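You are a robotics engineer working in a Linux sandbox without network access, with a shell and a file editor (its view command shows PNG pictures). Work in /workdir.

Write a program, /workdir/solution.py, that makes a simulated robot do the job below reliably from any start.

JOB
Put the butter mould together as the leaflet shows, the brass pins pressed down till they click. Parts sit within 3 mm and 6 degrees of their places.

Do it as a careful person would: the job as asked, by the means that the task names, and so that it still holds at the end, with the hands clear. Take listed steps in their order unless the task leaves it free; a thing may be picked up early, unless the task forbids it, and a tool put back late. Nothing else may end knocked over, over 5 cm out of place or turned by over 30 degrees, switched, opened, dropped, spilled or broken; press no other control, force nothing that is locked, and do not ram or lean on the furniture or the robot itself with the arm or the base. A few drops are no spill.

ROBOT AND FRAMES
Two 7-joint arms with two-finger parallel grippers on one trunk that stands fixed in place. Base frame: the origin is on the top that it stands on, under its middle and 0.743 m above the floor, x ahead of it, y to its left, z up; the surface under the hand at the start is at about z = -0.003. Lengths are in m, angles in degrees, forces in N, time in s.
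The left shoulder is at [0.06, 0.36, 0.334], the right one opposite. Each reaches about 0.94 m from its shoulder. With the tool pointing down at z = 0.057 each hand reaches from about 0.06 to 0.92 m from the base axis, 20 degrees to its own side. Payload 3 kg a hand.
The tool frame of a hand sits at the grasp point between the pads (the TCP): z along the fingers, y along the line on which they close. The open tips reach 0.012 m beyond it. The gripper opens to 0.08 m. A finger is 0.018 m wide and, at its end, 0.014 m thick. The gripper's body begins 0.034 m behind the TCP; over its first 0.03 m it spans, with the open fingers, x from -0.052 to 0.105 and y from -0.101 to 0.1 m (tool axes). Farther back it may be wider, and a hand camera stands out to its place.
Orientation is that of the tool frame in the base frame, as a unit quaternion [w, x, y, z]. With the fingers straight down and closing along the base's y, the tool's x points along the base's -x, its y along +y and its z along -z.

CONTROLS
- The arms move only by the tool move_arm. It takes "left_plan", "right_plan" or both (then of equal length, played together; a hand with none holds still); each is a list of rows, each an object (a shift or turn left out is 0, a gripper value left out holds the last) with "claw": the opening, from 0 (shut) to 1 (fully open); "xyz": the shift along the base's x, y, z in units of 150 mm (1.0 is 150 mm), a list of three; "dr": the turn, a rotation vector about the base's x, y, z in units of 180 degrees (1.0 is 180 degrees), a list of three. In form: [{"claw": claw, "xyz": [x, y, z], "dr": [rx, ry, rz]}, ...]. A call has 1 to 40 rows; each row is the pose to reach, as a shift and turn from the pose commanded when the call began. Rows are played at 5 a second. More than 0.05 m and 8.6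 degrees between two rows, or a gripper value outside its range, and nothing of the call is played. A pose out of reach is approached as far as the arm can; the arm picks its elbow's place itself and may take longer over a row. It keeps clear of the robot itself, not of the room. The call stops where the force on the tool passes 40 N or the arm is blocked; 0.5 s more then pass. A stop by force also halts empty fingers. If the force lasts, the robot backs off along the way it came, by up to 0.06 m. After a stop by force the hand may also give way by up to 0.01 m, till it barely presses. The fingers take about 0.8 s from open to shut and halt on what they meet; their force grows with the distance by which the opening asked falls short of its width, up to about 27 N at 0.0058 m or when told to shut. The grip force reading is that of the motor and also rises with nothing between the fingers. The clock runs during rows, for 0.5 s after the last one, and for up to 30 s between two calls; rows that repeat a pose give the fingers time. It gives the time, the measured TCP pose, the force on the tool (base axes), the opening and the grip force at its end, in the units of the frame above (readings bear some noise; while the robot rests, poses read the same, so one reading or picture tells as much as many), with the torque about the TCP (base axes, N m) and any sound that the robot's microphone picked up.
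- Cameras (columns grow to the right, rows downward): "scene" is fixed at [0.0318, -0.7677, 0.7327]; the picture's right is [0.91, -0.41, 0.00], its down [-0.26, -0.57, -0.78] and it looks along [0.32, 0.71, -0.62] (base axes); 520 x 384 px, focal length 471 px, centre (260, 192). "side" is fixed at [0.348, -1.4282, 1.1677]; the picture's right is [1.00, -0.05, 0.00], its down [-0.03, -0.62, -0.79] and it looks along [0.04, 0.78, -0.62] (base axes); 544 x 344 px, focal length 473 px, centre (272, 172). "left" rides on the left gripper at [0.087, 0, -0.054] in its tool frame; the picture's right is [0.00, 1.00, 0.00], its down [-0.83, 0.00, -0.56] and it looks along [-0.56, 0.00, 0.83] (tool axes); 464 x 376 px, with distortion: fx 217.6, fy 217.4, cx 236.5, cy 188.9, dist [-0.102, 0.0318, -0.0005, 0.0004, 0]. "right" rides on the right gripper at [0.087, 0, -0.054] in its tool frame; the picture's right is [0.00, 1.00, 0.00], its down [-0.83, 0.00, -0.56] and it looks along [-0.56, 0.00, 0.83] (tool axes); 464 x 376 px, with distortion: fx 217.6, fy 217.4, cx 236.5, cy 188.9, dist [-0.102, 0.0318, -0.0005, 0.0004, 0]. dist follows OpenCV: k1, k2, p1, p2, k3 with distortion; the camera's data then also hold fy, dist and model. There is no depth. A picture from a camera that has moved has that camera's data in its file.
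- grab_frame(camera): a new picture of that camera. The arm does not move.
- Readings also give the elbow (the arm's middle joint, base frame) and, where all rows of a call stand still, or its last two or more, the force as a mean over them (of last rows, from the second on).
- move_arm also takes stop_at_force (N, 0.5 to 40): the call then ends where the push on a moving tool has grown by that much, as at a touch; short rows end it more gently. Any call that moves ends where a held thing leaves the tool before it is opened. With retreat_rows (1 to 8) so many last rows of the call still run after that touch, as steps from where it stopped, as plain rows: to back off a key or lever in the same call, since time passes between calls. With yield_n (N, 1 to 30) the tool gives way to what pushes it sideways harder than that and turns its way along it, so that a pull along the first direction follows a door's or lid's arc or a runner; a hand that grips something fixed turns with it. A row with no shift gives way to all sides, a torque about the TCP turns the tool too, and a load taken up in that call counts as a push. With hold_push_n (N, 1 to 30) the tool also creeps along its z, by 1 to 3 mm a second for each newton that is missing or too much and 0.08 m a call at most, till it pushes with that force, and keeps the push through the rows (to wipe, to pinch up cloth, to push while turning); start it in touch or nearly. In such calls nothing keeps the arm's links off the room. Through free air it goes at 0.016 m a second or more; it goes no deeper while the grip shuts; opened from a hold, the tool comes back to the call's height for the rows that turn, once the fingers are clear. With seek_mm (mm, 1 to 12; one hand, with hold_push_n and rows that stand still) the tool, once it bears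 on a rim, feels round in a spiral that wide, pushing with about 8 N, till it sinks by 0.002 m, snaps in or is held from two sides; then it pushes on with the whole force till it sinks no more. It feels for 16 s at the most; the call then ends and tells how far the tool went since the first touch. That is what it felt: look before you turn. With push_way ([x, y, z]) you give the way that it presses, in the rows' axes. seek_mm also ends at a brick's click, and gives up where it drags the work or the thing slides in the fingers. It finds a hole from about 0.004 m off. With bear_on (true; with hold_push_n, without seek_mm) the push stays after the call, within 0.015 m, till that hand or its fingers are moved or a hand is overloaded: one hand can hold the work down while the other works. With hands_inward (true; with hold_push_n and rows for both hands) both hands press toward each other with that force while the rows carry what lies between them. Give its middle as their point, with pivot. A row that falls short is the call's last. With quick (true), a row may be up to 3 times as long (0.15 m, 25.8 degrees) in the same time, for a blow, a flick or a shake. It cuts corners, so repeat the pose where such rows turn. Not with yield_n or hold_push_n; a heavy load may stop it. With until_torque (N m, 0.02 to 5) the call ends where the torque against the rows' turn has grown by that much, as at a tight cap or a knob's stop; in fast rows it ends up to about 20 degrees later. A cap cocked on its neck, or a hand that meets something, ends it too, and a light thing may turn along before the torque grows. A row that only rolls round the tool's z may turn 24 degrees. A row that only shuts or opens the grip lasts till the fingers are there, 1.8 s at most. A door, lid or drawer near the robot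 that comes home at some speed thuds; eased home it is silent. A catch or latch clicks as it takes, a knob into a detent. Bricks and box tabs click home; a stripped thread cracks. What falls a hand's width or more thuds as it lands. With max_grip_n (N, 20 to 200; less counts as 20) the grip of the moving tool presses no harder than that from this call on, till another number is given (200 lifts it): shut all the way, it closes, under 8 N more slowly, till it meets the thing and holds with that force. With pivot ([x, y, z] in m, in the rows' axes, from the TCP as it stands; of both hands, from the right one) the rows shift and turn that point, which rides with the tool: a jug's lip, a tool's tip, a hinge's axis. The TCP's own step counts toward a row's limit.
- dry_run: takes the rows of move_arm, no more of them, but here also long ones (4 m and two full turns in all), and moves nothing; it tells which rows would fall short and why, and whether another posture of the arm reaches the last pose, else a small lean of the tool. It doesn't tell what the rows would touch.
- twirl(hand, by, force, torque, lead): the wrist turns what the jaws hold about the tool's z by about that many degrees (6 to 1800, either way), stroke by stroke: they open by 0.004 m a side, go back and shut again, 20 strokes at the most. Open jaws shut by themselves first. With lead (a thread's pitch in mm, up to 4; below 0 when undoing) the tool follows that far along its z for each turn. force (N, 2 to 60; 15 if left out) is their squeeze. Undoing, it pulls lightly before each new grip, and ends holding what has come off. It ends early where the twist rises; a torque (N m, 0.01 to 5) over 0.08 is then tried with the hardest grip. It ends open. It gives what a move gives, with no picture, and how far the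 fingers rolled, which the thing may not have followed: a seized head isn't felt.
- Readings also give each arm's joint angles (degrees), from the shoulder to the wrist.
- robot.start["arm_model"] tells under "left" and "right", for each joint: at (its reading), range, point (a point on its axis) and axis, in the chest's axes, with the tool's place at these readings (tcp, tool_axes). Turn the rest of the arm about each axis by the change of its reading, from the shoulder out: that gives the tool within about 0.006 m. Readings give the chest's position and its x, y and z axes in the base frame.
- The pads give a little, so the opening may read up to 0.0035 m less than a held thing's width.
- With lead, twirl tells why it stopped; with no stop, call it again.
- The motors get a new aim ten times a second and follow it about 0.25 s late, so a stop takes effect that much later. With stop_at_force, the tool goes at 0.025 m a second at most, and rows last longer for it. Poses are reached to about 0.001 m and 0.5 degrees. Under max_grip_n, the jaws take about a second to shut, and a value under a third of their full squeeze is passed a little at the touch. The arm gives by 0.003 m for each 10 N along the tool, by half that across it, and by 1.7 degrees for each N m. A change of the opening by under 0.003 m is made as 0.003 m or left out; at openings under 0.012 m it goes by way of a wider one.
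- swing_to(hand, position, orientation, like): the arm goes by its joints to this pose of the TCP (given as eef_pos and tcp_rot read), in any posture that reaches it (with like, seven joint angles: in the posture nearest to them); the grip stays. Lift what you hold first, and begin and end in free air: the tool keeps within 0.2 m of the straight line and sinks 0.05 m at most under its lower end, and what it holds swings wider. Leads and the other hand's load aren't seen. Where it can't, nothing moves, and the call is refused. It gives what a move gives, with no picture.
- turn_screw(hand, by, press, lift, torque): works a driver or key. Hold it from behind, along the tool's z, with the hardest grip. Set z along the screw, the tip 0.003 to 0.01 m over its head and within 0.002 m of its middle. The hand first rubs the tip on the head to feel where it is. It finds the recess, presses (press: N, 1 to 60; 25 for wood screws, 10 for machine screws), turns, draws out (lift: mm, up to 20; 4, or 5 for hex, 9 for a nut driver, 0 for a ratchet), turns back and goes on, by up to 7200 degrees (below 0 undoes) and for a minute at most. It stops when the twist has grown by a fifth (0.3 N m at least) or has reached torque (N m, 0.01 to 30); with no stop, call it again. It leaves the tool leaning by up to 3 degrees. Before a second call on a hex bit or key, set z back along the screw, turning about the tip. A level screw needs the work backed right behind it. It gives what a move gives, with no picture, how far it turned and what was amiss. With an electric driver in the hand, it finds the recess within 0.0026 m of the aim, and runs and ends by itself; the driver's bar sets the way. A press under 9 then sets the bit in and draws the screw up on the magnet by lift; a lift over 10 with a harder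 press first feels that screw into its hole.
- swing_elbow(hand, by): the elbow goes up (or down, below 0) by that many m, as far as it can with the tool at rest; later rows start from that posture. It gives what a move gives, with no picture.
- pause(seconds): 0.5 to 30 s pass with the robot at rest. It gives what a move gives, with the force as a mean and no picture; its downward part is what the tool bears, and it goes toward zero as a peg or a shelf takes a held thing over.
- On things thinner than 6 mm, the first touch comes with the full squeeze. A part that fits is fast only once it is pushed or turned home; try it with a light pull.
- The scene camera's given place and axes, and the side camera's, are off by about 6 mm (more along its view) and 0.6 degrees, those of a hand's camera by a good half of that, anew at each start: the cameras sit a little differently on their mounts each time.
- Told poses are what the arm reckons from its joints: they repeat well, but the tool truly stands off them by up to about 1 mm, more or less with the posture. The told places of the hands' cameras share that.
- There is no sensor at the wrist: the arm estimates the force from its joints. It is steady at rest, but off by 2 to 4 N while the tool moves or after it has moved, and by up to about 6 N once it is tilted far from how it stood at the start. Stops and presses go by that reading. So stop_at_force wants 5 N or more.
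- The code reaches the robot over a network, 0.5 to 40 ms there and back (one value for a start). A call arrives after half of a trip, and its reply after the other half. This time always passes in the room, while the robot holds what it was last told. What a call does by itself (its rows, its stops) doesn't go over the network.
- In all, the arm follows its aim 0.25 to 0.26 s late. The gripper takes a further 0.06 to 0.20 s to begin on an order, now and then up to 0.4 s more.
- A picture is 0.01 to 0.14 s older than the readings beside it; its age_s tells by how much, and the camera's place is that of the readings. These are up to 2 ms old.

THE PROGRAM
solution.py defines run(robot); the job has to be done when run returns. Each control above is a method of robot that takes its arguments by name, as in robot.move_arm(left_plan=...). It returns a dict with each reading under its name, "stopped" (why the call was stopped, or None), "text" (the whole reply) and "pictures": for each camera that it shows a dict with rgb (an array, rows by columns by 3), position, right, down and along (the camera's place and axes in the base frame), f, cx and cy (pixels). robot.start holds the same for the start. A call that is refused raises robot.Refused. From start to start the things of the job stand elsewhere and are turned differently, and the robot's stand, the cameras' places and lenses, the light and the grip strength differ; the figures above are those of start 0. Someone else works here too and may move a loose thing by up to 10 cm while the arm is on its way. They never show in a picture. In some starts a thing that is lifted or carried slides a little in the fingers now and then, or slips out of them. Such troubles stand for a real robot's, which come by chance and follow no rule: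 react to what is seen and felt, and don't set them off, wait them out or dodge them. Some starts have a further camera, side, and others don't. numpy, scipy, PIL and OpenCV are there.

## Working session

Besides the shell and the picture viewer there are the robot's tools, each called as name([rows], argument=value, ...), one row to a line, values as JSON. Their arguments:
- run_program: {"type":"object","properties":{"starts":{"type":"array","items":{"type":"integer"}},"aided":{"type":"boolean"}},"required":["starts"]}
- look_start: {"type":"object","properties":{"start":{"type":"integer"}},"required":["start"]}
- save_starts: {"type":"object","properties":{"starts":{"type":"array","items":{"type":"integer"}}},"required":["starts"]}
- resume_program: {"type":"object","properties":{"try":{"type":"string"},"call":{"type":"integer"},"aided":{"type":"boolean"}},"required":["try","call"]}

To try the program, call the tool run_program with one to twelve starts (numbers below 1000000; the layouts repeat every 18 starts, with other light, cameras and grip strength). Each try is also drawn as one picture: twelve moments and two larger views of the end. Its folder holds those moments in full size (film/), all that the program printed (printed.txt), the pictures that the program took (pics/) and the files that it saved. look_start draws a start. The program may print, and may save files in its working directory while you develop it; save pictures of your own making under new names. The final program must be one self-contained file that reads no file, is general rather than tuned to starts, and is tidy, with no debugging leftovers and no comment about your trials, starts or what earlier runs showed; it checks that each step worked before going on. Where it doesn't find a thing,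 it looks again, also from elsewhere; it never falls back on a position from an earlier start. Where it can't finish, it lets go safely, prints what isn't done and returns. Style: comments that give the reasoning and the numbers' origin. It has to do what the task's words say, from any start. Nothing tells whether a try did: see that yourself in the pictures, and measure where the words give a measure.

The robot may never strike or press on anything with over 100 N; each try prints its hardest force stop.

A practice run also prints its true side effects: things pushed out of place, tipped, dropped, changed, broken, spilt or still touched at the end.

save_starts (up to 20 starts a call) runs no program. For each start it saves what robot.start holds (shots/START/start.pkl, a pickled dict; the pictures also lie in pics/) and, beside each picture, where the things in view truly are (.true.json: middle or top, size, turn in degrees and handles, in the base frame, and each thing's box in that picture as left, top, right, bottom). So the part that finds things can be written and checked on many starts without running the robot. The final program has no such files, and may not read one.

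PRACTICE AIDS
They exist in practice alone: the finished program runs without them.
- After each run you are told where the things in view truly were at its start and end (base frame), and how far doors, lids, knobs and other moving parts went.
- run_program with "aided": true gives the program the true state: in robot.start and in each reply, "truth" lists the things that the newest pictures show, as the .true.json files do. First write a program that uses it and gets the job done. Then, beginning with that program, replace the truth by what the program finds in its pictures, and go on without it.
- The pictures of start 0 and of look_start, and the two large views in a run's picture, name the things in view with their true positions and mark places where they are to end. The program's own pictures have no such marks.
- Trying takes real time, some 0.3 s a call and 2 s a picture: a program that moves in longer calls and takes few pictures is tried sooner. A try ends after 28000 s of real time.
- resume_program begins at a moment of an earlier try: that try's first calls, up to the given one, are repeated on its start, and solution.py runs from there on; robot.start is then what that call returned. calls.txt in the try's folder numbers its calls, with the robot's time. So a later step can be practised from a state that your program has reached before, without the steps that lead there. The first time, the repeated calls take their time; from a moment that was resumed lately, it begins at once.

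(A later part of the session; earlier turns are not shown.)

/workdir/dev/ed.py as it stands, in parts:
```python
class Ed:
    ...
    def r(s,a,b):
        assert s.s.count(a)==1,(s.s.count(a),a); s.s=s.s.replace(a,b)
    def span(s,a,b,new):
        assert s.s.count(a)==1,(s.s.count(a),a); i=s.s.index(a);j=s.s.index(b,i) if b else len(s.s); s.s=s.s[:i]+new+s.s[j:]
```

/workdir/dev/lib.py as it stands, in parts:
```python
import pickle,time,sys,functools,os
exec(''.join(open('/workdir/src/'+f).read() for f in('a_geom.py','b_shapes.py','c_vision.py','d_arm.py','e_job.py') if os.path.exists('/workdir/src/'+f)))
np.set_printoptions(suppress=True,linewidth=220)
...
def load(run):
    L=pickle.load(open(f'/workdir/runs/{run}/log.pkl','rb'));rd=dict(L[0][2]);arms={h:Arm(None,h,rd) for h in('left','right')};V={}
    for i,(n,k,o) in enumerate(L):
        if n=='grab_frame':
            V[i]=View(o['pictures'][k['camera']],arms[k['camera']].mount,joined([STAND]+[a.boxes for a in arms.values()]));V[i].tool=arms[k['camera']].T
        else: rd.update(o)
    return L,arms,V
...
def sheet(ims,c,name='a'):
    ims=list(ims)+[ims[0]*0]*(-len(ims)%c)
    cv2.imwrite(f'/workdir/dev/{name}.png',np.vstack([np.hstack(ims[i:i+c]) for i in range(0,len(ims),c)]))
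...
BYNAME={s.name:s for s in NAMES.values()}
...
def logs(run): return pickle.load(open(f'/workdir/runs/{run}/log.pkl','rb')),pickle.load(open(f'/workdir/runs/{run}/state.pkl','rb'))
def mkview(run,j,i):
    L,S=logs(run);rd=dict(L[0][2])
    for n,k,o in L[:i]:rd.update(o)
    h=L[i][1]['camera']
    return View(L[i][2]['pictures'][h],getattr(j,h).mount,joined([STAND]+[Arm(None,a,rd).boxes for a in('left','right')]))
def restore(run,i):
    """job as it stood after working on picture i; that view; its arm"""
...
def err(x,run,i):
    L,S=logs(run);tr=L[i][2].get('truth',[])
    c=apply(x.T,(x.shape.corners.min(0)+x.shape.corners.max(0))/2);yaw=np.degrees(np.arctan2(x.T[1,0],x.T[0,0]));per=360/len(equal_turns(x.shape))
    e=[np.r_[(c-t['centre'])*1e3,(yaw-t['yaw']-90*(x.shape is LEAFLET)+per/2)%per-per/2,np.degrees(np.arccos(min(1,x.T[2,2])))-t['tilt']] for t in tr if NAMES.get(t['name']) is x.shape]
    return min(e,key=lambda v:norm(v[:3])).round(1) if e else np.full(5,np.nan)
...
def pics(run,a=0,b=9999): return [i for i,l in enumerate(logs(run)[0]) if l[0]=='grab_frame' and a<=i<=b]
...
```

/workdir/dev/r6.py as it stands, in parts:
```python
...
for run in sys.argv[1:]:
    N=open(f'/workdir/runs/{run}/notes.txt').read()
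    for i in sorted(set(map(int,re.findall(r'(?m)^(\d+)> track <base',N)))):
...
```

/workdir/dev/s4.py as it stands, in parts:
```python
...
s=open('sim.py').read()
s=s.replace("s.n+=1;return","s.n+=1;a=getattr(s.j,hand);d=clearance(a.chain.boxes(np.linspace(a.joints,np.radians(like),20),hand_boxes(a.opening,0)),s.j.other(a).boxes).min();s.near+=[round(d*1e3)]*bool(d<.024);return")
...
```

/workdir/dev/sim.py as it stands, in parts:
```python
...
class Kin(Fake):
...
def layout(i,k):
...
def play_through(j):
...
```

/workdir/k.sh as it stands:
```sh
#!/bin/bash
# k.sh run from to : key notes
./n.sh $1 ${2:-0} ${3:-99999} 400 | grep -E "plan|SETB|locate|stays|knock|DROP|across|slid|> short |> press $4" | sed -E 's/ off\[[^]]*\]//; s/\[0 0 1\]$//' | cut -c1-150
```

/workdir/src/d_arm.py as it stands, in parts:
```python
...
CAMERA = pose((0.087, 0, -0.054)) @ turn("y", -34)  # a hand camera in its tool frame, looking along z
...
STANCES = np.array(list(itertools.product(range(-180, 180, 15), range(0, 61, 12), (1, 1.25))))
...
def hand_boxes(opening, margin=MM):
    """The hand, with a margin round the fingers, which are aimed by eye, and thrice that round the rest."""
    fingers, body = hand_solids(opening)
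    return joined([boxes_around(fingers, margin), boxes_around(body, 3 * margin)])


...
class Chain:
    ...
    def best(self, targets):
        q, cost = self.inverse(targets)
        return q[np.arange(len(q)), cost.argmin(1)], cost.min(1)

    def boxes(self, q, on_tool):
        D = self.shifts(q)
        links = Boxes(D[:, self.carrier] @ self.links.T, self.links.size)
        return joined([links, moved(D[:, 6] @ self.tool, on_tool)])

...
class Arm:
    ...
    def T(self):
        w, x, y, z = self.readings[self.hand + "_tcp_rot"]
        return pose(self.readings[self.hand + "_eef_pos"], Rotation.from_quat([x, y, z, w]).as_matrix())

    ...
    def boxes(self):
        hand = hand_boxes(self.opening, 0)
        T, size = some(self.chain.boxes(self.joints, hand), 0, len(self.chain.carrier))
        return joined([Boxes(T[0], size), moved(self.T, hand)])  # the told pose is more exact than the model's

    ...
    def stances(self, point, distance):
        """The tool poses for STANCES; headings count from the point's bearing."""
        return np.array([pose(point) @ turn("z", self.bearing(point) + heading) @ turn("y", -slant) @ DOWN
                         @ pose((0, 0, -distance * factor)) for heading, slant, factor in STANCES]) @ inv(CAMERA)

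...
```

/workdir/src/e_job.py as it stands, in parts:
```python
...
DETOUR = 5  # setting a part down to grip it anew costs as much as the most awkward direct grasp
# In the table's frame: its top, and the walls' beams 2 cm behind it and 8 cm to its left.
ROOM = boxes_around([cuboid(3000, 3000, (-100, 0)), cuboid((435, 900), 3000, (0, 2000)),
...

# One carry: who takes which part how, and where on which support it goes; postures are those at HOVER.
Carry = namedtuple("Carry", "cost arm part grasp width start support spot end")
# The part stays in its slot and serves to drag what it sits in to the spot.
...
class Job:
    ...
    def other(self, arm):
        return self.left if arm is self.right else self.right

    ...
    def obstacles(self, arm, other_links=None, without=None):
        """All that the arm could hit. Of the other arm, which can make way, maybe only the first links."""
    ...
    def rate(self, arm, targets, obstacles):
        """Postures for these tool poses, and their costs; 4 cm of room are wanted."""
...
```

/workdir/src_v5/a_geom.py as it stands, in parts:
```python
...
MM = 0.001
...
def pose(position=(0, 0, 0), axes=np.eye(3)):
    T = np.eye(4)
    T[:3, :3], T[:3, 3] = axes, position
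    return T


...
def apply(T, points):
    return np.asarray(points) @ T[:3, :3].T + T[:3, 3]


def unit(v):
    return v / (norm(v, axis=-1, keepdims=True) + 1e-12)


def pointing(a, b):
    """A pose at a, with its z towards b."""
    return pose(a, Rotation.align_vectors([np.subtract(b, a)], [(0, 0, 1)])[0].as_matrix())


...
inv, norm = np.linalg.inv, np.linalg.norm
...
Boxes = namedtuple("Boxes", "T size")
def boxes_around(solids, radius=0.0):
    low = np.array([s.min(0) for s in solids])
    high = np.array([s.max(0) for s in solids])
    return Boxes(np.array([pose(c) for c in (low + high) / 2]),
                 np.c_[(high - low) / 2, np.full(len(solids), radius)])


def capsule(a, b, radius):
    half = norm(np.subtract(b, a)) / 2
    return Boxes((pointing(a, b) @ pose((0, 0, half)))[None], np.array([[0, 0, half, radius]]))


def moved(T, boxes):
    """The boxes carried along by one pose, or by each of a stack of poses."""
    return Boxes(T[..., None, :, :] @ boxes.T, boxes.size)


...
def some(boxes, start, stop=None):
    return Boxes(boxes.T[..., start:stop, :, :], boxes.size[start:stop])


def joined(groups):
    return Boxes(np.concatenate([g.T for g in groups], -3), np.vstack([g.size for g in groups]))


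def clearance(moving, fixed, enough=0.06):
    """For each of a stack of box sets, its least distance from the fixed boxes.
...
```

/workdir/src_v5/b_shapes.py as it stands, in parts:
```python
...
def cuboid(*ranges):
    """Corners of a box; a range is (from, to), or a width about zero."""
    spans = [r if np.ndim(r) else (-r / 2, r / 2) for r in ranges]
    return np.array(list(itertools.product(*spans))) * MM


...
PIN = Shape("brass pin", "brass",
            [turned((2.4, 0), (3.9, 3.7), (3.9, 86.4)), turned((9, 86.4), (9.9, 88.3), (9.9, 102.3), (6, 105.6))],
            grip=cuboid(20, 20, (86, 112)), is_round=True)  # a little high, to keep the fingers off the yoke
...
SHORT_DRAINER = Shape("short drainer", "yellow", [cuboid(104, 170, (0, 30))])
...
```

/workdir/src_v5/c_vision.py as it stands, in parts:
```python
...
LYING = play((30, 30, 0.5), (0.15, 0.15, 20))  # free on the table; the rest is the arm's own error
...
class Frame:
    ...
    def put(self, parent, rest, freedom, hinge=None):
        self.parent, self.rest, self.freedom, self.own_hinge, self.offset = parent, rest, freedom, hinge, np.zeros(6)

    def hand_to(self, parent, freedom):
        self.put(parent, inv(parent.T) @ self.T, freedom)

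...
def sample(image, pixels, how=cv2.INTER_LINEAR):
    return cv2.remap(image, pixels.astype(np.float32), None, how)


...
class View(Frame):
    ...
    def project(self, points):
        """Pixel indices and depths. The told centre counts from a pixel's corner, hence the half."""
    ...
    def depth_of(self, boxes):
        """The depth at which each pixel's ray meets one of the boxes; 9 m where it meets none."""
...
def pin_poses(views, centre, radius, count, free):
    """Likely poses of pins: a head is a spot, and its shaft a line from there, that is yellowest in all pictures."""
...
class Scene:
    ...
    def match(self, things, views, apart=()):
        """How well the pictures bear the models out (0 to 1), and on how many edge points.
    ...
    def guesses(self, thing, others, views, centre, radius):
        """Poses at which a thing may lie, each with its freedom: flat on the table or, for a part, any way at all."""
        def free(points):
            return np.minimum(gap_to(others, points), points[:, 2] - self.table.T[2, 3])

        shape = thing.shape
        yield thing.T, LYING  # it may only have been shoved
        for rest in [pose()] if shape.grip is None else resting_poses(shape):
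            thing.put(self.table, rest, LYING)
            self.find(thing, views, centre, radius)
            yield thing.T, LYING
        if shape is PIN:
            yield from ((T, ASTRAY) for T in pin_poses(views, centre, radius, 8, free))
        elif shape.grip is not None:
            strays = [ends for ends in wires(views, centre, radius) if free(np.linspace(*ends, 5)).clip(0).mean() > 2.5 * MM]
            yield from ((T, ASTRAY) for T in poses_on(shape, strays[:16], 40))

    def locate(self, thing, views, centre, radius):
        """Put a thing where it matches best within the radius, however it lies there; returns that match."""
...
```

```bash
cd /workdir/dev && cat > s2.py <<'E'
from sim import *
j=layout(1,1)
def pairs(A,B):
    d=np.array([[clearance(moved(pose()[None],some(A,a,a+1)),some(B,b,b+1),.2)[0] for b in range(len(B.size))] for a in range(len(A.size))])
    k=d.argmin();return '%d/%d:%d'%(*divmod(int(k),d.shape[1]),d.flat[k]*1e3)
sw=Kin.swing_to
def f(s,hand,position,orientation,like):
    n=len(s.near);a=getattr(j,hand);q0=a.joints;r=sw(s,hand,position,orientation,like)
    if len(s.near)>n:
        X=a.chain.boxes(np.linspace(q0,np.radians(like),8),hand_boxes(a.opening,0));print(s.n,hand,np.round(position,2),np.round(like),np.degrees(j.other(a).joints).round(),[pairs(Boxes(T,X.size),j.other(a).boxes) for T in X.T])
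    return r
Kin.swing_to=f
print(play_through(j))
E
python s2.py; python -c "
import cv2,glob,numpy as np
f=sorted(glob.glob('../shots/*/pics/000_side.png'))[:4];im=[cv2.imread(i) for i in f];print(f,[i.shape for i in im]);im=[cv2.resize(i,(544,344)) for i in im]
cv2.imwrite('a.png',np.vstack([np.hstack(im[:2]),np.hstack(im[2:])]))"
```

```text
23 right [ 0.13 -0.78  0.5 ] [-80. -24.   0. 118.   0.  86.  -0.] [68. 64. -0. 43.  0. 73. 69.] ['1/7:44', '1/7:36', '1/7:29', '1/7:22', '1/7:17', '1/7:13', '1/7:10', '1/7:9']
24 right [-0.18 -0.65  0.55] [-130.  -30.    0.  116.    0.   94.   -0.] [68. 64. -0. 43.  0. 73. 69.] ['1/7:9', '1/7:9', '1/7:12', '1/7:15', '1/7:20', '1/7:26', '1/7:33', '1/7:41']
 bl:r2  si:l0 l0  pi:[sh r1 en 40/24]r1 r7>l0  yo:r0 l3  pi:r0 l2  pr:l0 
['../shots/0/pics/000_side.png', '../shots/1/pics/000_side.png', '../shots/10/pics/000_side.png', '../shots/11/pics/000_side.png'] [(344, 544, 3), (344, 544, 3), (344, 544, 3), (344, 544, 3)]
```

View /workdir/dev/a.png

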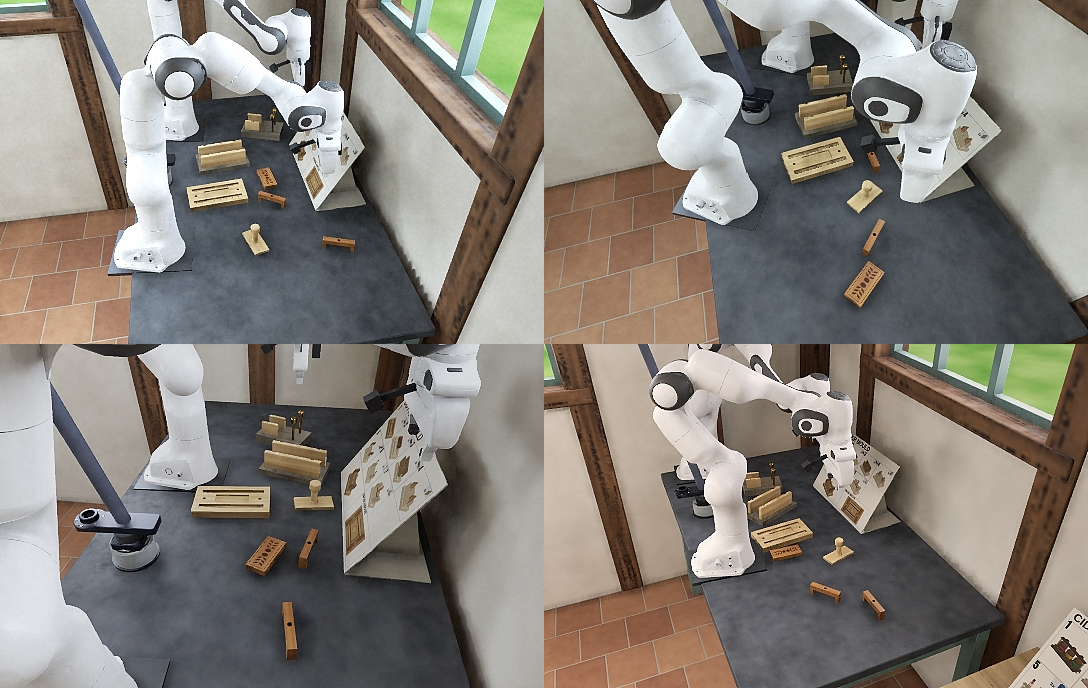

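```bash
cd /workdir/dev && cat > s2.py <<'E'
from lib import *
st=pickle.load(open('../shots/11/start.pkl','rb'));p=st['pictures']['side'];B=inv(pickle.load(open('tables.pkl','rb'))[11])
print(apply(B,p['position']).round(2))
for u,v in((534,246),(480,310),(452,340),(460,278)):
    d=np.array(p['along'])+np.array(p['right'])*(u-p['cx'])/p['f']+np.array(p['down'])*(v-p['cy'])/p['f']
    print(u,v,[apply(B,p['position']+d*(z-p['position'][2])/d[2]).round(2) for z in(0,.15,.3,.45)])
E
python s2.py
```

```text
[-0.58 -1.43  1.08]
534 246 [array([ 0.7 , -0.72,  0.01]), array([ 0.52, -0.82,  0.16]), array([ 0.34, -0.92,  0.31]), array([ 0.17, -1.02,  0.46])]
480 310 [array([ 0.34, -0.85,  0.01]), array([ 0.21, -0.93,  0.16]), array([ 0.08, -1.01,  0.31]), array([-0.04, -1.09,  0.46])]
452 340 [array([ 0.19, -0.89,  0.01]), array([ 0.09, -0.97,  0.16]), array([-0.02, -1.04,  0.31]), array([-0.13, -1.12,  0.46])]
460 278 [array([ 0.37, -0.73,  0.01]), array([ 0.24, -0.83,  0.16]), array([ 0.11, -0.92,  0.31]), array([-0.02, -1.02,  0.46])]
```

```bash
cd /workdir/dev && cat > s4.py <<'E'
from ed import Ed
with Ed('e_job.py') as e:
    e.span("# In the table's frame: its top",'\n# One carry','''# In the table's frame: its top, the walls' beams 2 cm behind it and 8 cm to its left, and the bench to its right.
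ROOM = boxes_around([cuboid(3000, 3000, (-100, 0)), cuboid((435, 900), 3000, (0, 2000)),
                     cuboid(3000, (765, 1200), (0, 2000)), cuboid((-100, 900), (-2000, -830), (0, 350))])
''')
E
PYTHONPATH=. python s4.py; cat > s2.py <<'E'
from lib import *
run='021_start16'
j,v,arm=restore(run,407);other=j.other(arm);part=j.load(arm)
print(arm.T.round(2),other.T[:3,3],np.degrees(other.joints))
point = apply(part.T, part.shape.middle / 2)
targets = other.stances(point, 0.2)
q,c=other.chain.best(targets);print(np.isfinite(c).sum())
q, cost = j.rate(other, targets, j.obstacles(other));print(np.isfinite(cost).sum())
cost += 8 * (1 - abs((targets @ CAMERA)[:, :3, 2] @ arm.T[:3, 1]))
for k in np.argsort(cost)[:5]:print(STANCES[k],cost[k])
for d in(.3,.35,.4):
    targets = other.stances(point, d);q, cost = j.rate(other, targets, j.obstacles(other));al=abs((targets @ CAMERA)[:, :3, 2] @ arm.T[:3, 1]);cost+=8*(1-al)
    sights = moved(targets @ CAMERA, capsule((0, 0, 0), (0, 0, d), 5 * MM));cost[clearance(sights, arm.boxes) < 0] += 8
    print(d,np.isfinite(cost).sum(),[(STANCES[k],cost[k].round(1),al[k].round(2)) for k in np.argsort(cost)[:3]])
E
python s2.py; cd ..; ./n.sh 021_start16 407 410 150
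```

```text
[[ 0.    0.96 -0.28  0.21]
 [ 0.    0.28  0.96  0.14]
 [ 1.    0.    0.    0.2 ]
 [ 0.    0.    0.    1.  ]] [ 0.5096 -0.3597  0.5501] [  1.1 -18.   -0.9 105.9  -0.1  92.    0.3]
286
0
[-180.    0.    1.] inf
[-180.      0.      1.25] inf
[-180.   12.    1.] inf
[-180.     12.      1.25] inf
[-180.   24.    1.] inf
0.3 4 [(array([105.  ,  60.  ,   1.25]), np.float64(2.3), np.float64(0.83)), (array([120.  ,  60.  ,   1.25]), np.float64(7.3), np.float64(0.87)), (array([90.  , 60.  ,  1.25]), np.float64(13.6), np.float64(0.74))]
0.35 14 [(array([105.  ,  60.  ,   1.25]), np.float64(2.1), np.float64(0.83)), (array([105.,  60.,   1.]), np.float64(3.0), np.float64(0.83)), (array([105.  ,  48.  ,   1.25]), np.float64(6.5), np.float64(0.71))]
0.4 29 [(array([105.,  60.,   1.]), np.float64(2.2), np.float64(0.83)), (array([105.  ,  48.  ,   1.25]), np.float64(2.9), np.float64(0.71)), (array([-30.  ,  36.  ,   1.25]), np.float64(8.4), np.float64(0.52))]
407> held 1 <brass off[-0 0 -0.1 -0.1 6 0] err[-2 3.9 -0.8 5.3 0]> 0.71 0.60 0.94
407> track <base off[3.2 -7.8 -0.3 -0 0 0.3] err[0.2 -0 1.3 -0.2 0]> 0.86 201
407> held 1 <brass off[0 0 -0.1 -0 0.3 0] err[-2.1 4.2 -0.9 5.3 0]> 0.70 0.71 0.04
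407> across 1 <brass off[-0 0 0 -0 0 0] err[-2 4 -0.8 5.3 0]> <base off[3.2 -7.8 -0.3 -0 0 0.3] err[0.2 0 1.3 -0.2 0]> [0 0 0 0 0 0] -0.01 [0.707 61]
  #409 move l 650.90 [205.4 143.4 196] [48 22 16 129 -12 114 0] [-0.7 -0.2 -1.1] 18.60  head pan, tilt: [29.3, 64.1] 
  #410 move l 651.80 [205.7 144.7 194] [48 22 16 129 -12 114 0] [-1.1 -0.8 -1.5] 18.60  head pan, tilt: [29.3, 64.1] 
```

```bash
cd /workdir && cat dev/r5.py; sed -n 272,312p src/c_vision.py; ./k.sh 021_start12 380 | cut -c1-130 | head -50
```

```text
from lib import *
run='020_start2';j,v,arm=restore(run,466);sc=j.scene
th=[t for t in sc.things if t.shape is PIN and t not in j.seated][0]
V=[mkview(run,j,i) for i in pics(run,439,466)]
print([t for t in logs(run)[0][466][2]['truth'] if 'pin' in t['name']])
m=sc.locate(th,V,np.array([.39,-.02,0]),.3);print(m,err(th,run,466),th.T.round(3),[round(r[0],2) for r in sc.results])
print([np.round(sc.match([th],[v]),2) for v in V])
sheet([label(crop(v,th,sc=s,size=220),'') for s in (None,sc) for v in V],6)
def pin_poses(views, centre, radius, count, free):
    """Likely poses of pins: a head is a spot, and its shaft a line from there, that is yellowest in all pictures."""
    masks = [np.float32(view.free_depth > 8) for view in views]
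    images = [np.dstack([cv2.GaussianBlur(view.gold, (0, 0), 2.5) * mask, mask]) for view, mask in zip(views, masks)]

    def yellowness(points):
        total = sum(view.layer(image, points) for view, image in zip(views, images))
        return total[..., 0] / (total[..., 1] + 1)

    grid = np.mgrid[-radius:radius:0.005, -radius:radius:0.005, -0.01:0.13:0.005].T + centre * (1, 1, 0)
    grid = np.concatenate(grid)
    scores = yellowness(grid)
    shafts = unit(np.random.default_rng(0).normal(size=(4000, 1, 3))) * np.linspace(0.03, 0.096, 16)[:, None]
    for _ in range(count):
        head = grid.reshape(-1, 3)[scores.argmax()]
        scores[norm(grid - head, axis=2) < 0.02] = 0
        fill = yellowness(head + shafts).sum(1) * (free(head + shafts[:, 8]) > 0)  # only its tip can be in a hole
        yield pointing(head + shafts[fill.argmax(), -1], head)


class Scene:
    """The table, the things found on it so far, and the ways to measure them."""

    def __init__(self):
        self.table = Frame(None, pose(), play((0.001, 0.001, 10), (0.02, 0.02, 0.001)))
        self.things = []

    def group(self, thing):
        """The thing with all that sits on it."""
        return [other for other in self.things if other.rides_on(thing)]

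    def adjust(self, views, free, reaches=(8, 5, 3, 2, 2)):
        """Move the free frames till the models' edges lie on the pictures' (robust least squares)."""
        moving = [thing for thing in self.things if any(thing.rides_on(frame) for frame in free)]
        stiffness = np.concatenate([frame.freedom for frame in free]) ** -2
        # What lies loose has no place to be drawn back to; there the stiffness only damps the steps.
        anchor = stiffness * np.concatenate([frame.freedom < play(20, 15) for frame in free])
        for reach in reaches:
            rows = []
            for view, thing in itertools.product(views, moving):
                edges = view.edges(thing, self.things, reach)
380> plan right <yoke err[-0.1 0.1 0.4 -0.3 0]> 1.21 Carry 0.02 -1.00 -1.00 seat [-0.078 0 0.058] 
404> short -0.17 1 <yoke err[-0.4 0.1 0.1 0.1 0]>
409> plan right <brass err[0.1 -0.5 0 -0.1 0]> 0.01 Carry 0.02 -1.00 -1.00 seat [0.078 0 0.008] 
427> DROP <brass err[1.3 -13.4 128.3 -0.4 11]>
427> SETBACK dev drop
439> stays <brass err[53.6 -15.1 0.1 0.3 0]> 0.00
439> locate <brass err[1.2 -6.7 54.9 -7.8 11]> 0.28 [0.18 0.2 0.23 0.28]
454> stays <brass err[53.3 -15.1 0 0.3 0]> 0.00
454> locate <brass err[-10.7 -5.5 -1.7 9.2 11]> 0.43 [0.06 0.2 0.21 0.43]
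472> locate <brass err[-15.2 -9.5 6.1 7.3 11]> 0.20 [0.09 0.17 0.18 0.2]
478> stays <brass err[53.7 -14.3 -0.4 0.2 0]> 0.00
478> locate <brass err[-26 -12.6 84.3 -11.5 11]> 0.29 [0.23 0.23 0.25 0.29]
496> stays <brass err[53.7 -15.3 0.1 0.2 0]> 0.00
496> locate <brass err[-18.2 -8.8 -5.5 -9.9 11]> 0.37 [0.05 0.1 0.33 0.37]
496> SETBACK the brass pin was not found
505> stays <brass err[53.5 -15.7 -0 0.2 0]> 0.00
505> locate <brass err[-97 -124.9 47.3 8.2 11]> 0.59 [0.19 0.37 0.42 0.59]
520> stays <brass err[53.2 -15.2 -0.2 0.4 0]> 0.00
520> locate <brass err[-13 -4.2 -1.6 6.1 11]> 0.45 [0.06 0.19 0.39 0.45]
538> locate <brass err[-17.8 -28.1 -4.2 1.5 11]> 0.23 [0.1 0.19 0.21 0.23]
544> stays <brass err[53.9 -15.6 0.2 0.2 0]> 0.00
544> locate <brass err[-0.8 -15.6 2.5 -11.4 11]> 0.49 [0.32 0.33 0.33 0.49]
562> stays <brass err[53.8 -15.5 0.3 0.2 0]> 0.00
562> locate <brass err[-12.9 -4 -1.3 7.9 11]> 0.47 [0.07 0.1 0.38 0.47]
562> plan right <brass err[-12.9 -4 -1.3 7.9 11]> 0.27 Carry 0.02 -0.99 -1.00 seat [0.078 0 0.008] 
592> short 4.17 1 <brass err[0.9 -0.2 -1.5 14.8 1]>
610> press right True 1.11 [-0 0 -0.118 0 0 2.094]
613> plan right <brass err[-0.4 0.1 0.4 0.2 0]> 1.01 Carry 0.02 -0.97 -0.97 seat [-0.078 0 0.008] 
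631> DROP <brass err[-107.8 25.1 144.1 -13.3 1]>
631> SETBACK dev drop
642> stays <brass err[-127 306.5 -1.9 -5.8 1]> 0.00
642> locate <brass err[-25.7 -19.7 36.8 -13.8 86]> 0.33 [0 0 0.1 0.33]
663> stays <brass err[-126.7 305.8 -1.5 -5.9 1]> 0.00
663> locate <brass err[-21.6 -19.9 44.8 -13.9 86]> 0.31 [0.05 0.18 0.29 0.31]
680> locate <brass err[-0.8 -0.1 -1.1 13.2 86]> 0.66 [0.06 0.47 0.62 0.66]
689> stays <brass err[-126.9 306.2 -1.5 -5.8 1]> 0.00
689> locate <brass err[15.6 -18.6 -2.3 4.9 1]> 0.20 [0 0 0.2 0.2]
704> stays <brass err[-126.9 306 -1.7 -5.8 1]> 0.00
704> locate <brass err[-23.1 -38.4 24.2 8.9 86]> 0.36 [0 0 0.09 0.36]
704> SETBACK the brass pin was not found
713> stays <brass err[-127 305.9 -1.4 -5.8 1]> 0.00
713> locate <brass err[-15.9 -14.3 41.2 -2.4 86]> 0.35 [0 0 0.34 0.35]
734> stays <brass err[-126.8 305.8 -1.4 -5.9 1]> 0.00
734> locate <brass err[0 0.5 -0.9 12.5 86]> 0.69 [0.02 0.2 0.67 0.69]
734> plan right <brass err[0 0.5 -0.9 12.5 86]> 23.74 Nudge [-0.014 -0.014 0] False -0.57
752> stays <brass err[0.4 0.5 0.6 11.5 86]> 0.76
752> plan left <brass err[0.4 0.5 0.6 11.5 86]> 37.03 Nudge [-0.014 -0.014 0] False -0.57
771> stays <brass err[1.9 1 0.5 11.8 86]> 0.68
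771> SETBACK no hand can get at the brass pin
771> SETBACK no hand can get at the brass pin
```

```bash
cd /workdir/dev && cat > s5.py <<'E'
from lib import *
def true_pin(run,a,b,tilt):
    return [t for i in pics(run,a,b) for t in logs(run)[0][i][2]['truth'] if 'pin' in t['name'] and abs(t['tilt']-tilt)<3][-1]
def at(v,p,r=.085,size=200,img=None):
    u,d=v.project(np.array(p));k=size/2/(r/d*217)
    return cv2.warpAffine((v.image[:,:,::-1] if img is None else np.dstack([img]*3)).clip(0,255).astype(np.uint8),np.array([[k,0,size/2-k*u[0]],[0,k,size/2-k*u[1]]]),(size,size),flags=cv2.INTER_CUBIC)
if __name__=='__main__':
    ims=[]
    for run,a,b,tilt in(('021_start12',428,454,11),('021_start12',632,663,86)):
        j,v,arm=restore(run,b);V=[mkview(run,j,i) for i in pics(run,a,b)];t=true_pin(run,a,b,tilt);print(t)
        ims+=[at(v,t['centre']) for v in V]+[at(v,t['centre'],img=v.gold*1.6) for v in V]
    sheet(ims,6)
E
python s5.py
```

```text
{'name': 'brass pin', 'centre': [0.358, 0.051, 0.056], 'size': [0.02, 0.02, 0.106], 'yaw': -21.0, 'tilt': 11, 'foot_top_z': [0.001, 0.11]}
{'name': 'brass pin', 'centre': [0.235, -0.011, 0.023], 'size': [0.02, 0.02, 0.106], 'yaw': 167.0, 'tilt': 86, 'foot_top_z': [0.008, 0.037]}
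```

View /workdir/dev/a.png

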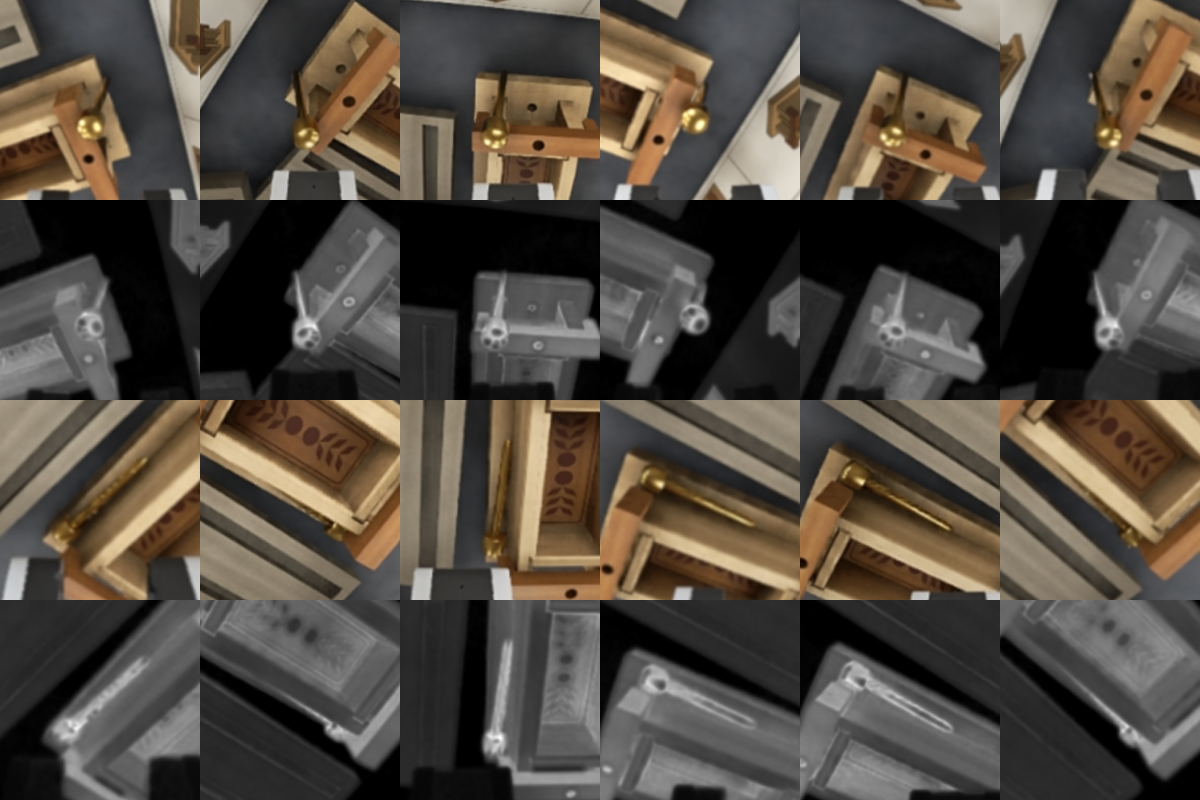

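```bash
cd /workdir/dev && cat > s4.py <<'E'
from ed import Ed
with Ed('c_vision.py') as e:
    e.span('def pin_poses(','\n\nclass Scene','''def pin_poses(views, centre, radius, count, known):
    """Likely poses of pins: a head is a spot, and its shaft a line from there, that is yellower than all round it."""
    depths = [np.minimum(view.free_depth, view.depth_of(known)) for view in views]
    golds = [np.maximum(view.gold, 60) for view in views]  # pale wood has that much, so it equals the table
    images = [cv2.GaussianBlur(cv2.morphologyEx(gold, cv2.MORPH_TOPHAT, np.ones((21, 21))), (0, 0), 2) for gold in golds]

    def yellowness(points):
        total, number = 0, 1
        for view, image, limit in zip(views, images, depths):
            pixels, depth = view.project(points)
            seen = depth < sample(limit, pixels, cv2.INTER_NEAREST)
            total, number = total + seen * np.sqrt(sample(image, pixels)), number + seen
        return total / number

    grid = np.mgrid[-radius:radius:0.005, -radius:radius:0.005, -0.01:0.13:0.005].T + centre * (1, 1, 0)
    grid, chance = np.concatenate(grid), np.random.default_rng(0)
    scores = yellowness(grid)
    for _ in range(count):
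        head, way = grid.reshape(-1, 3)[scores.argmax()], np.zeros(3)
        scores[norm(grid - head, axis=2) < 0.02] = 0
        for spread in (1, 1, 0.3):  # random lines, ever closer round the best so far
            ways = unit(way + 0.1 * spread * chance.normal(size=(4000, 1, 3)))
            heads = head + spread * chance.normal(0, 3 * MM, ways.shape) + way * chance.normal(0, 0.02, (4000, 1, 1))
            lines = heads + ways * np.linspace(0, 0.096, 16)[:, None]
            head, *_, tip = lines[yellowness(lines).sum(1).argmax()]
            way = unit(tip - head)
        yield from (pointing(tip, head), pointing(head, tip))
''')
    e.r('pin_poses(views, centre, radius, 8, free))','pin_poses(views, centre, radius, 8, joined([t.boxes for t in others])))')
E
cat > s6.py <<'E'
from lib import *
import re,glob
cases=[]
for d in sorted(glob.glob('/workdir/runs/0[12][0189]_*')):
    run=d.split('/')[-1];prev=0
    if run<'019':continue
    for l in open(d+'/notes.txt'):
        m=re.match(r'(\d+)> stays <brass',l)
        if m:
            i=int(m[1]);P=pics(run,0,i);n=6 if prev in P[-5:-1] and pn==2 else 2;cases.append((run,i,P[-n:]));prev=i;pn=n
    logs.cache_clear()
last=None
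for run,i,P in cases[int(sys.argv[1])::2]:
    if run!=last:logs.cache_clear()
    last=run;j,v,a=restore(run,i);V=[mkview(run,j,k) for k in P]
    c=[t for t in j.scene.things if t.shape is PIN and t not in j.seated and not(t.parent is not j.scene.table and t.parent.shape is SHORT_DRAINER and t.T[2,2]>.999)]
    if not c:continue
    th=c[0];e0=err(th,run,i);m0=j.scene.match([th],V)[0];t0=time.time()
    A=sum(np.eye(3)-np.outer(v.T[:3,2],v.T[:3,2]) for v in V);ce=np.linalg.solve(A,sum((np.eye(3)-np.outer(v.T[:3,2],v.T[:3,2]))@v.T[:3,3] for v in V))
    th.put(j.scene.table,pose((0,-.6,0)),LYING);m=j.scene.locate(th,V,ce,.3)
    e=min((err(th,run,k) for k in P),key=lambda e:np.nan_to_num(norm(e[:3]),nan=999))
    print(run,i,len(V),'old %.2f %.0f'%(m0,norm(e0[:3])),'new %.2f %.0f/%.0f'%(m,norm(e[:3]),e[4]),'%.0fs'%(time.time()-t0),flush=True)
E
PYTHONPATH=. python s4.py;(python s6.py 0 > s0.txt 2>&1 & python s6.py 1 > s1.txt 2>&1; wait; sort -k1,1 -k2,2n s0.txt s1.txt)
```

```text
019_start1 360 2 old 0.77 0 new 0.76 0/0 1s
019_start1 438 2 old 0.80 2 new 0.80 2/0 1s
019_start1 455 6 old 0.28 2 new 0.20 251/34 3s
019_start1 472 2 old 0.72 1 new 0.73 1/0 1s
019_start1 489 6 old 0.40 2 new 0.37 15/0 3s
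019_start1 506 2 old 0.80 2 new 0.81 1/0 1s
019_start1 524 6 old 0.46 1 new 0.46 2/0 2s
019_start1 537 2 old 0.70 1 new 0.71 1/0 1s
020_start6 590 2 old 0.65 4 new 0.32 36/129 1s
020_start6 602 6 old 0.79 1 new 0.73 2/-0 2s
020_start9 471 6 old 0.65 0 new 0.61 1/0 2s
020_start9 488 2 old 0.00 48 new 0.52 0/0 1s
020_start9 504 6 old 0.66 0 new 0.66 0/0 2s
020_start9 658 2 old 0.77 1 new 0.77 1/0 1s
021_start12 505 2 old 0.58 165 new 0.52 167/106 1s
021_start12 562 6 old 0.51 14 new 0.35 10/169 3s
021_start12 734 6 old 0.72 1 new 0.69 1/0 3s
021_start12 752 2 old 0.76 1 new 0.47 80/120 1s
021_start12 771 6 old 0.66 2 new 0.66 2/3 3s
021_start16 384 2 old 0.67 2 new 0.67 2/0 1s
021_start17 496 2 old 0.77 1 new 0.77 1/0 1s
021_start17 508 6 old 0.41 1 new 0.24 319/118 2s
021_start17 619 6 old 0.68 1 new 0.53 4/173 2s
```

```bash
cd /workdir/dev && cat > s6.py <<'E'
from lib import *
import re,glob
if not os.path.exists('pincases.pkl'):
    C=[]
    for d in sorted(glob.glob('/workdir/runs/0[12][0189]_*')):
        run=d.split('/')[-1]
        if run<'018':continue
        for l in open(d+'/notes.txt'):
            m=re.match(r'(\d+)> stays <brass',l)
            if not m:continue
            i=int(m[1]);P=pics(run,0,i);L,S=logs(run)
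            if i not in S:continue
            j,v,a=restore(run,i)
            for n in(6,2):
                V=[mkview(run,j,k) for k in P[-n:]];M=[np.eye(3)-np.outer(v.T[:3,2],v.T[:3,2]) for v in V]
                ce=np.linalg.solve(sum(M),sum(m@v.T[:3,3] for m,v in zip(M,V)))
                if max(norm(m@(ce-v.T[:3,3])) for m,v in zip(M,V))<.02:break
            pins=[t for t in j.scene.things if t.shape is PIN and t not in j.seated]
            tr=[t for k in P[-n:] for t in L[k][2]['truth'] if 'pin' in t['name'] and t['tilt']>3]
            if not tr or not pins:continue
            t=min(tr[::-1],key=lambda t:round(norm(t['centre']-ce),2))
            th=min(pins,key=lambda p:norm(p.middle-t['centre']) if p.parent is j.scene.table or p.T[2,2]<.999 else 1+j.scene.match([p],V)[0])
            C.append((run,i,j.scene,V,th,t,ce))
        logs.cache_clear()
    for c in C:
        for t in c[2].things:
            t.shape=t.shape.name
            if isinstance(t.parent,Arm):t.hand_to(c[2].table,LYING)
    pickle.dump(C,open('pincases.pkl','wb'))
C=pickle.load(open('pincases.pkl','rb'))
for c in C:
    for t in c[2].things:t.shape=BYNAME[t.shape]
def er(T,t):return norm(apply(T,(0,0,.0528))-t['centre'])*1e3,abs(np.degrees(np.arccos(T[2,2]))-t['tilt'])
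if __name__=='__main__':
  for run,i,sc,V,th,t,ce in C[int(sys.argv[1])::2]:
    K=joined([o.boxes for o in sc.things if o is not th]);E=[er(T,t) for T in pin_poses(V,ce,.3,8,K)];k=np.sum(E,1).argmin()
    th.put(sc.table,pose((0,-.6,0)),LYING);m=sc.locate(th,V,ce,.3);b=min(sc.results,key=lambda r:sum(er(r[1],t)))
    print(run,i,len(V),'tilt',t['tilt'],'z',t['centre'][2],'cand %d %.0f/%.0f'%(k,*E[k]),'nearest %.2f %.0f/%.0f'%(b[0],*er(b[1],t)),'got %.2f %.0f/%.0f'%(m,*er(th.T,t)),'BAD'*bool(sum(er(th.T,t))>8),flush=True)
E
python -c "import s6"; ls -la pincases.pkl; (python s6.py 0 > s0.txt 2>&1 & python s6.py 1 > s1.txt 2>&1; wait; sort -k1,1 -k2,2n s0.txt s1.txt)
```

```text
-rw-r--r-- 1 agent agent 925674786 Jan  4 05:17 pincases.pkl
019_start1 360 2 tilt 86 z 0.006 cand 3 48/68 nearest 0.76 0/0 got 0.76 0/0 
019_start1 438 2 tilt 86 z 0.005 cand 8 48/62 nearest 0.80 2/0 got 0.80 2/0 
019_start1 455 2 tilt 86 z 0.005 cand 4 11/11 nearest 0.77 2/0 got 0.77 2/0 
019_start1 472 2 tilt 86 z 0.005 cand 7 177/43 nearest 0.73 1/0 got 0.73 1/0 
019_start1 489 2 tilt 86 z 0.005 cand 2 30/57 nearest 0.74 2/0 got 0.74 2/0 
019_start1 506 2 tilt 86 z 0.005 cand 0 41/52 nearest 0.81 1/0 got 0.81 1/0 
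019_start1 524 6 tilt 86 z 0.005 cand 6 24/53 nearest 0.46 2/0 got 0.46 2/0 
019_start1 537 6 tilt 86 z 0.005 cand 13 179/24 nearest 0.38 43/0 got 0.38 43/0 BAD
020_start2 446 2 tilt 12 z 0.067 cand 5 61/19 nearest 0.30 62/19 got 0.47 52/84 BAD
020_start2 466 6 tilt 12 z 0.067 cand 7 5/3 nearest 0.65 1/0 got 0.69 1/0 
020_start6 590 2 tilt 28 z 0.06 cand 13 47/3 nearest 0.23 39/3 got 0.32 36/129 BAD
020_start6 602 6 tilt 28 z 0.06 cand 9 11/3 nearest 0.73 2/0 got 0.73 2/0 
020_start9 457 2 tilt 85 z 0.023 cand 15 52/44 nearest 0.00 70/1 got 0.26 171/75 BAD
020_start9 471 6 tilt 85 z 0.023 cand 2 7/6 nearest 0.61 1/0 got 0.61 1/0 
020_start9 488 2 tilt 86 z 0.006 cand 2 44/73 nearest 0.52 0/0 got 0.52 0/0 
020_start9 504 6 tilt 86 z 0.006 cand 3 43/73 nearest 0.66 0/0 got 0.66 0/0 
020_start9 658 2 tilt 86 z 0.006 cand 0 52/60 nearest 0.77 1/0 got 0.77 1/0 
021_start12 439 2 tilt 11 z 0.056 cand 2 33/14 nearest 0.10 32/16 got 0.42 160/52 BAD
021_start12 454 6 tilt 11 z 0.056 cand 15 32/19 nearest 0.10 40/14 got 0.37 163/110 BAD
021_start12 478 2 tilt 11 z 0.056 cand 7 14/11 nearest 0.48 16/9 got 0.48 16/9 BAD
021_start12 496 6 tilt 11 z 0.056 cand 0 25/2 nearest 0.27 25/2 got 0.36 10/169 BAD
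021_start12 505 6 tilt 11 z 0.056 cand 0 19/4 nearest 0.32 16/4 got 0.38 10/169 BAD
021_start12 520 6 tilt 11 z 0.056 cand 2 14/4 nearest 0.44 8/1 got 0.44 8/1 BAD
021_start12 544 2 tilt 11 z 0.056 cand 13 13/12 nearest 0.30 17/8 got 0.42 13/145 BAD
021_start12 562 6 tilt 11 z 0.056 cand 0 24/2 nearest 0.28 26/3 got 0.35 10/169 BAD
021_start12 642 2 tilt 86 z 0.023 cand 7 40/43 nearest -0.04 81/0 got 0.35 50/76 BAD
021_start12 663 6 tilt 86 z 0.023 cand 6 1/0 nearest 0.66 1/0 got 0.71 2/2 
021_start12 689 2 tilt 86 z 0.023 cand 10 120/42 nearest 0.20 133/32 got 0.31 123/67 BAD
021_start12 704 6 tilt 86 z 0.023 cand 6 2/5 nearest 0.44 1/3 got 0.73 2/3 
021_start12 713 2 tilt 86 z 0.023 cand 1 4/1 nearest 0.63 2/0 got 0.73 2/4 
021_start12 734 6 tilt 86 z 0.023 cand 6 1/2 nearest 0.69 1/0 got 0.69 1/0 
021_start12 752 2 tilt 86 z 0.022 cand 11 73/74 nearest 0.00 113/0 got 0.47 125/35 BAD
021_start12 771 2 tilt 86 z 0.022 cand 9 74/74 nearest 0.00 114/0 got 0.43 132/36 BAD
021_start16 384 2 tilt 5 z 0.054 cand 13 116/19 nearest -0.03 115/20 got 0.67 161/81 BAD
021_start17 496 2 tilt 86 z 0.0 cand 0 55/58 nearest 0.77 1/0 got 0.77 1/0 
021_start17 508 2 tilt 86 z 0.0 cand 12 42/55 nearest 0.73 1/0 got 0.73 1/0 
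021_start17 607 2 tilt 4 z 0.051 cand 0 25/25 nearest 0.25 16/17 got 0.34 20/25 BAD
021_start17 619 6 tilt 4 z 0.051 cand 15 24/1 nearest 0.33 24/1 got 0.53 4/173 BAD
```

```bash
cd /workdir/dev && cat > s4.py <<'E'
from ed import Ed
with Ed('c_vision.py') as e:
    e.span('        for spread in (1, 1, 0.3):','\n\nclass Scene','''        for spread in (1, 1, 1, 0.3):  # random lines, ever closer round the best so far
            ways = unit(way + 0.1 * spread * chance.normal(size=(4000, 1, 3)))
            heads = head + spread * chance.normal(0, 3 * MM, ways.shape) + way * chance.normal(0, 0.02, (4000, 1, 1))
            lines = heads + ways * np.linspace(0, 0.096, 16)[:, None]
            head, *_, tip = lines[yellowness(np.hstack([lines, heads + cuboid(9, 9, 9)])).sum(1).argmax()]
            way = unit(tip - head)
        yield from (pointing(tip, head), pointing(head, tip))
''')
E
PYTHONPATH=. python s4.py; sed -i 's/in C\[int(sys.argv\[1\])::2\]/in [c for c in C if len(c[3])==6 and c[5]["centre"][2]>.01][int(sys.argv[1])::2]/' s6.py; (python s6.py 0 > s0.txt 2>&1 & python s6.py 1 > s1.txt 2>&1; wait; sort -k1,1 -k2,2n s0.txt s1.txt); cat > s7.py <<'E'
from s6 import *
from s5 import at
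ims=[]
for run,i,sc,V,th,t,ce in C:
    if (run[-2:],i) in(('12',496),('17',619)):
        ims+=[at(v,t['centre'],size=180) for v in V]+[at(v,t['centre'],size=180,img=28*np.sqrt(cv2.GaussianBlur(cv2.morphologyEx(np.maximum(v.gold,60), cv2.MORPH_TOPHAT, np.ones((21, 21))), (0, 0), 2))) for v in V]
sheet(ims,6)
E
python s7.py
```

```text
020_start2 466 6 tilt 12 z 0.067 cand 0 1/1 nearest 0.66 1/0 got 0.66 1/0 
020_start6 602 6 tilt 28 z 0.06 cand 0 3/0 nearest 0.75 1/0 got 0.76 1/0 
020_start9 471 6 tilt 85 z 0.023 cand 2 3/1 nearest 0.63 1/0 got 0.63 1/0 
021_start12 454 6 tilt 11 z 0.056 cand 2 3/4 nearest 0.53 1/1 got 0.53 1/1 
021_start12 496 6 tilt 11 z 0.056 cand 0 8/5 nearest 0.49 2/2 got 0.49 2/2 
021_start12 505 6 tilt 11 z 0.056 cand 0 2/4 nearest 0.51 1/1 got 0.51 1/1 
021_start12 520 6 tilt 11 z 0.056 cand 2 3/4 nearest 0.53 1/1 got 0.53 1/1 
021_start12 562 6 tilt 11 z 0.056 cand 0 3/4 nearest 0.48 1/2 got 0.48 1/2 
021_start12 663 6 tilt 86 z 0.023 cand 0 2/1 nearest 0.66 1/0 got 0.67 2/1 
021_start12 704 6 tilt 86 z 0.023 cand 6 2/5 nearest 0.68 1/0 got 0.71 3/5 BAD
021_start12 734 6 tilt 86 z 0.023 cand 6 4/1 nearest 0.69 1/0 got 0.69 1/0 
021_start17 619 6 tilt 4 z 0.051 cand 0 5/3 nearest 0.63 1/1 got 0.63 1/1 
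```

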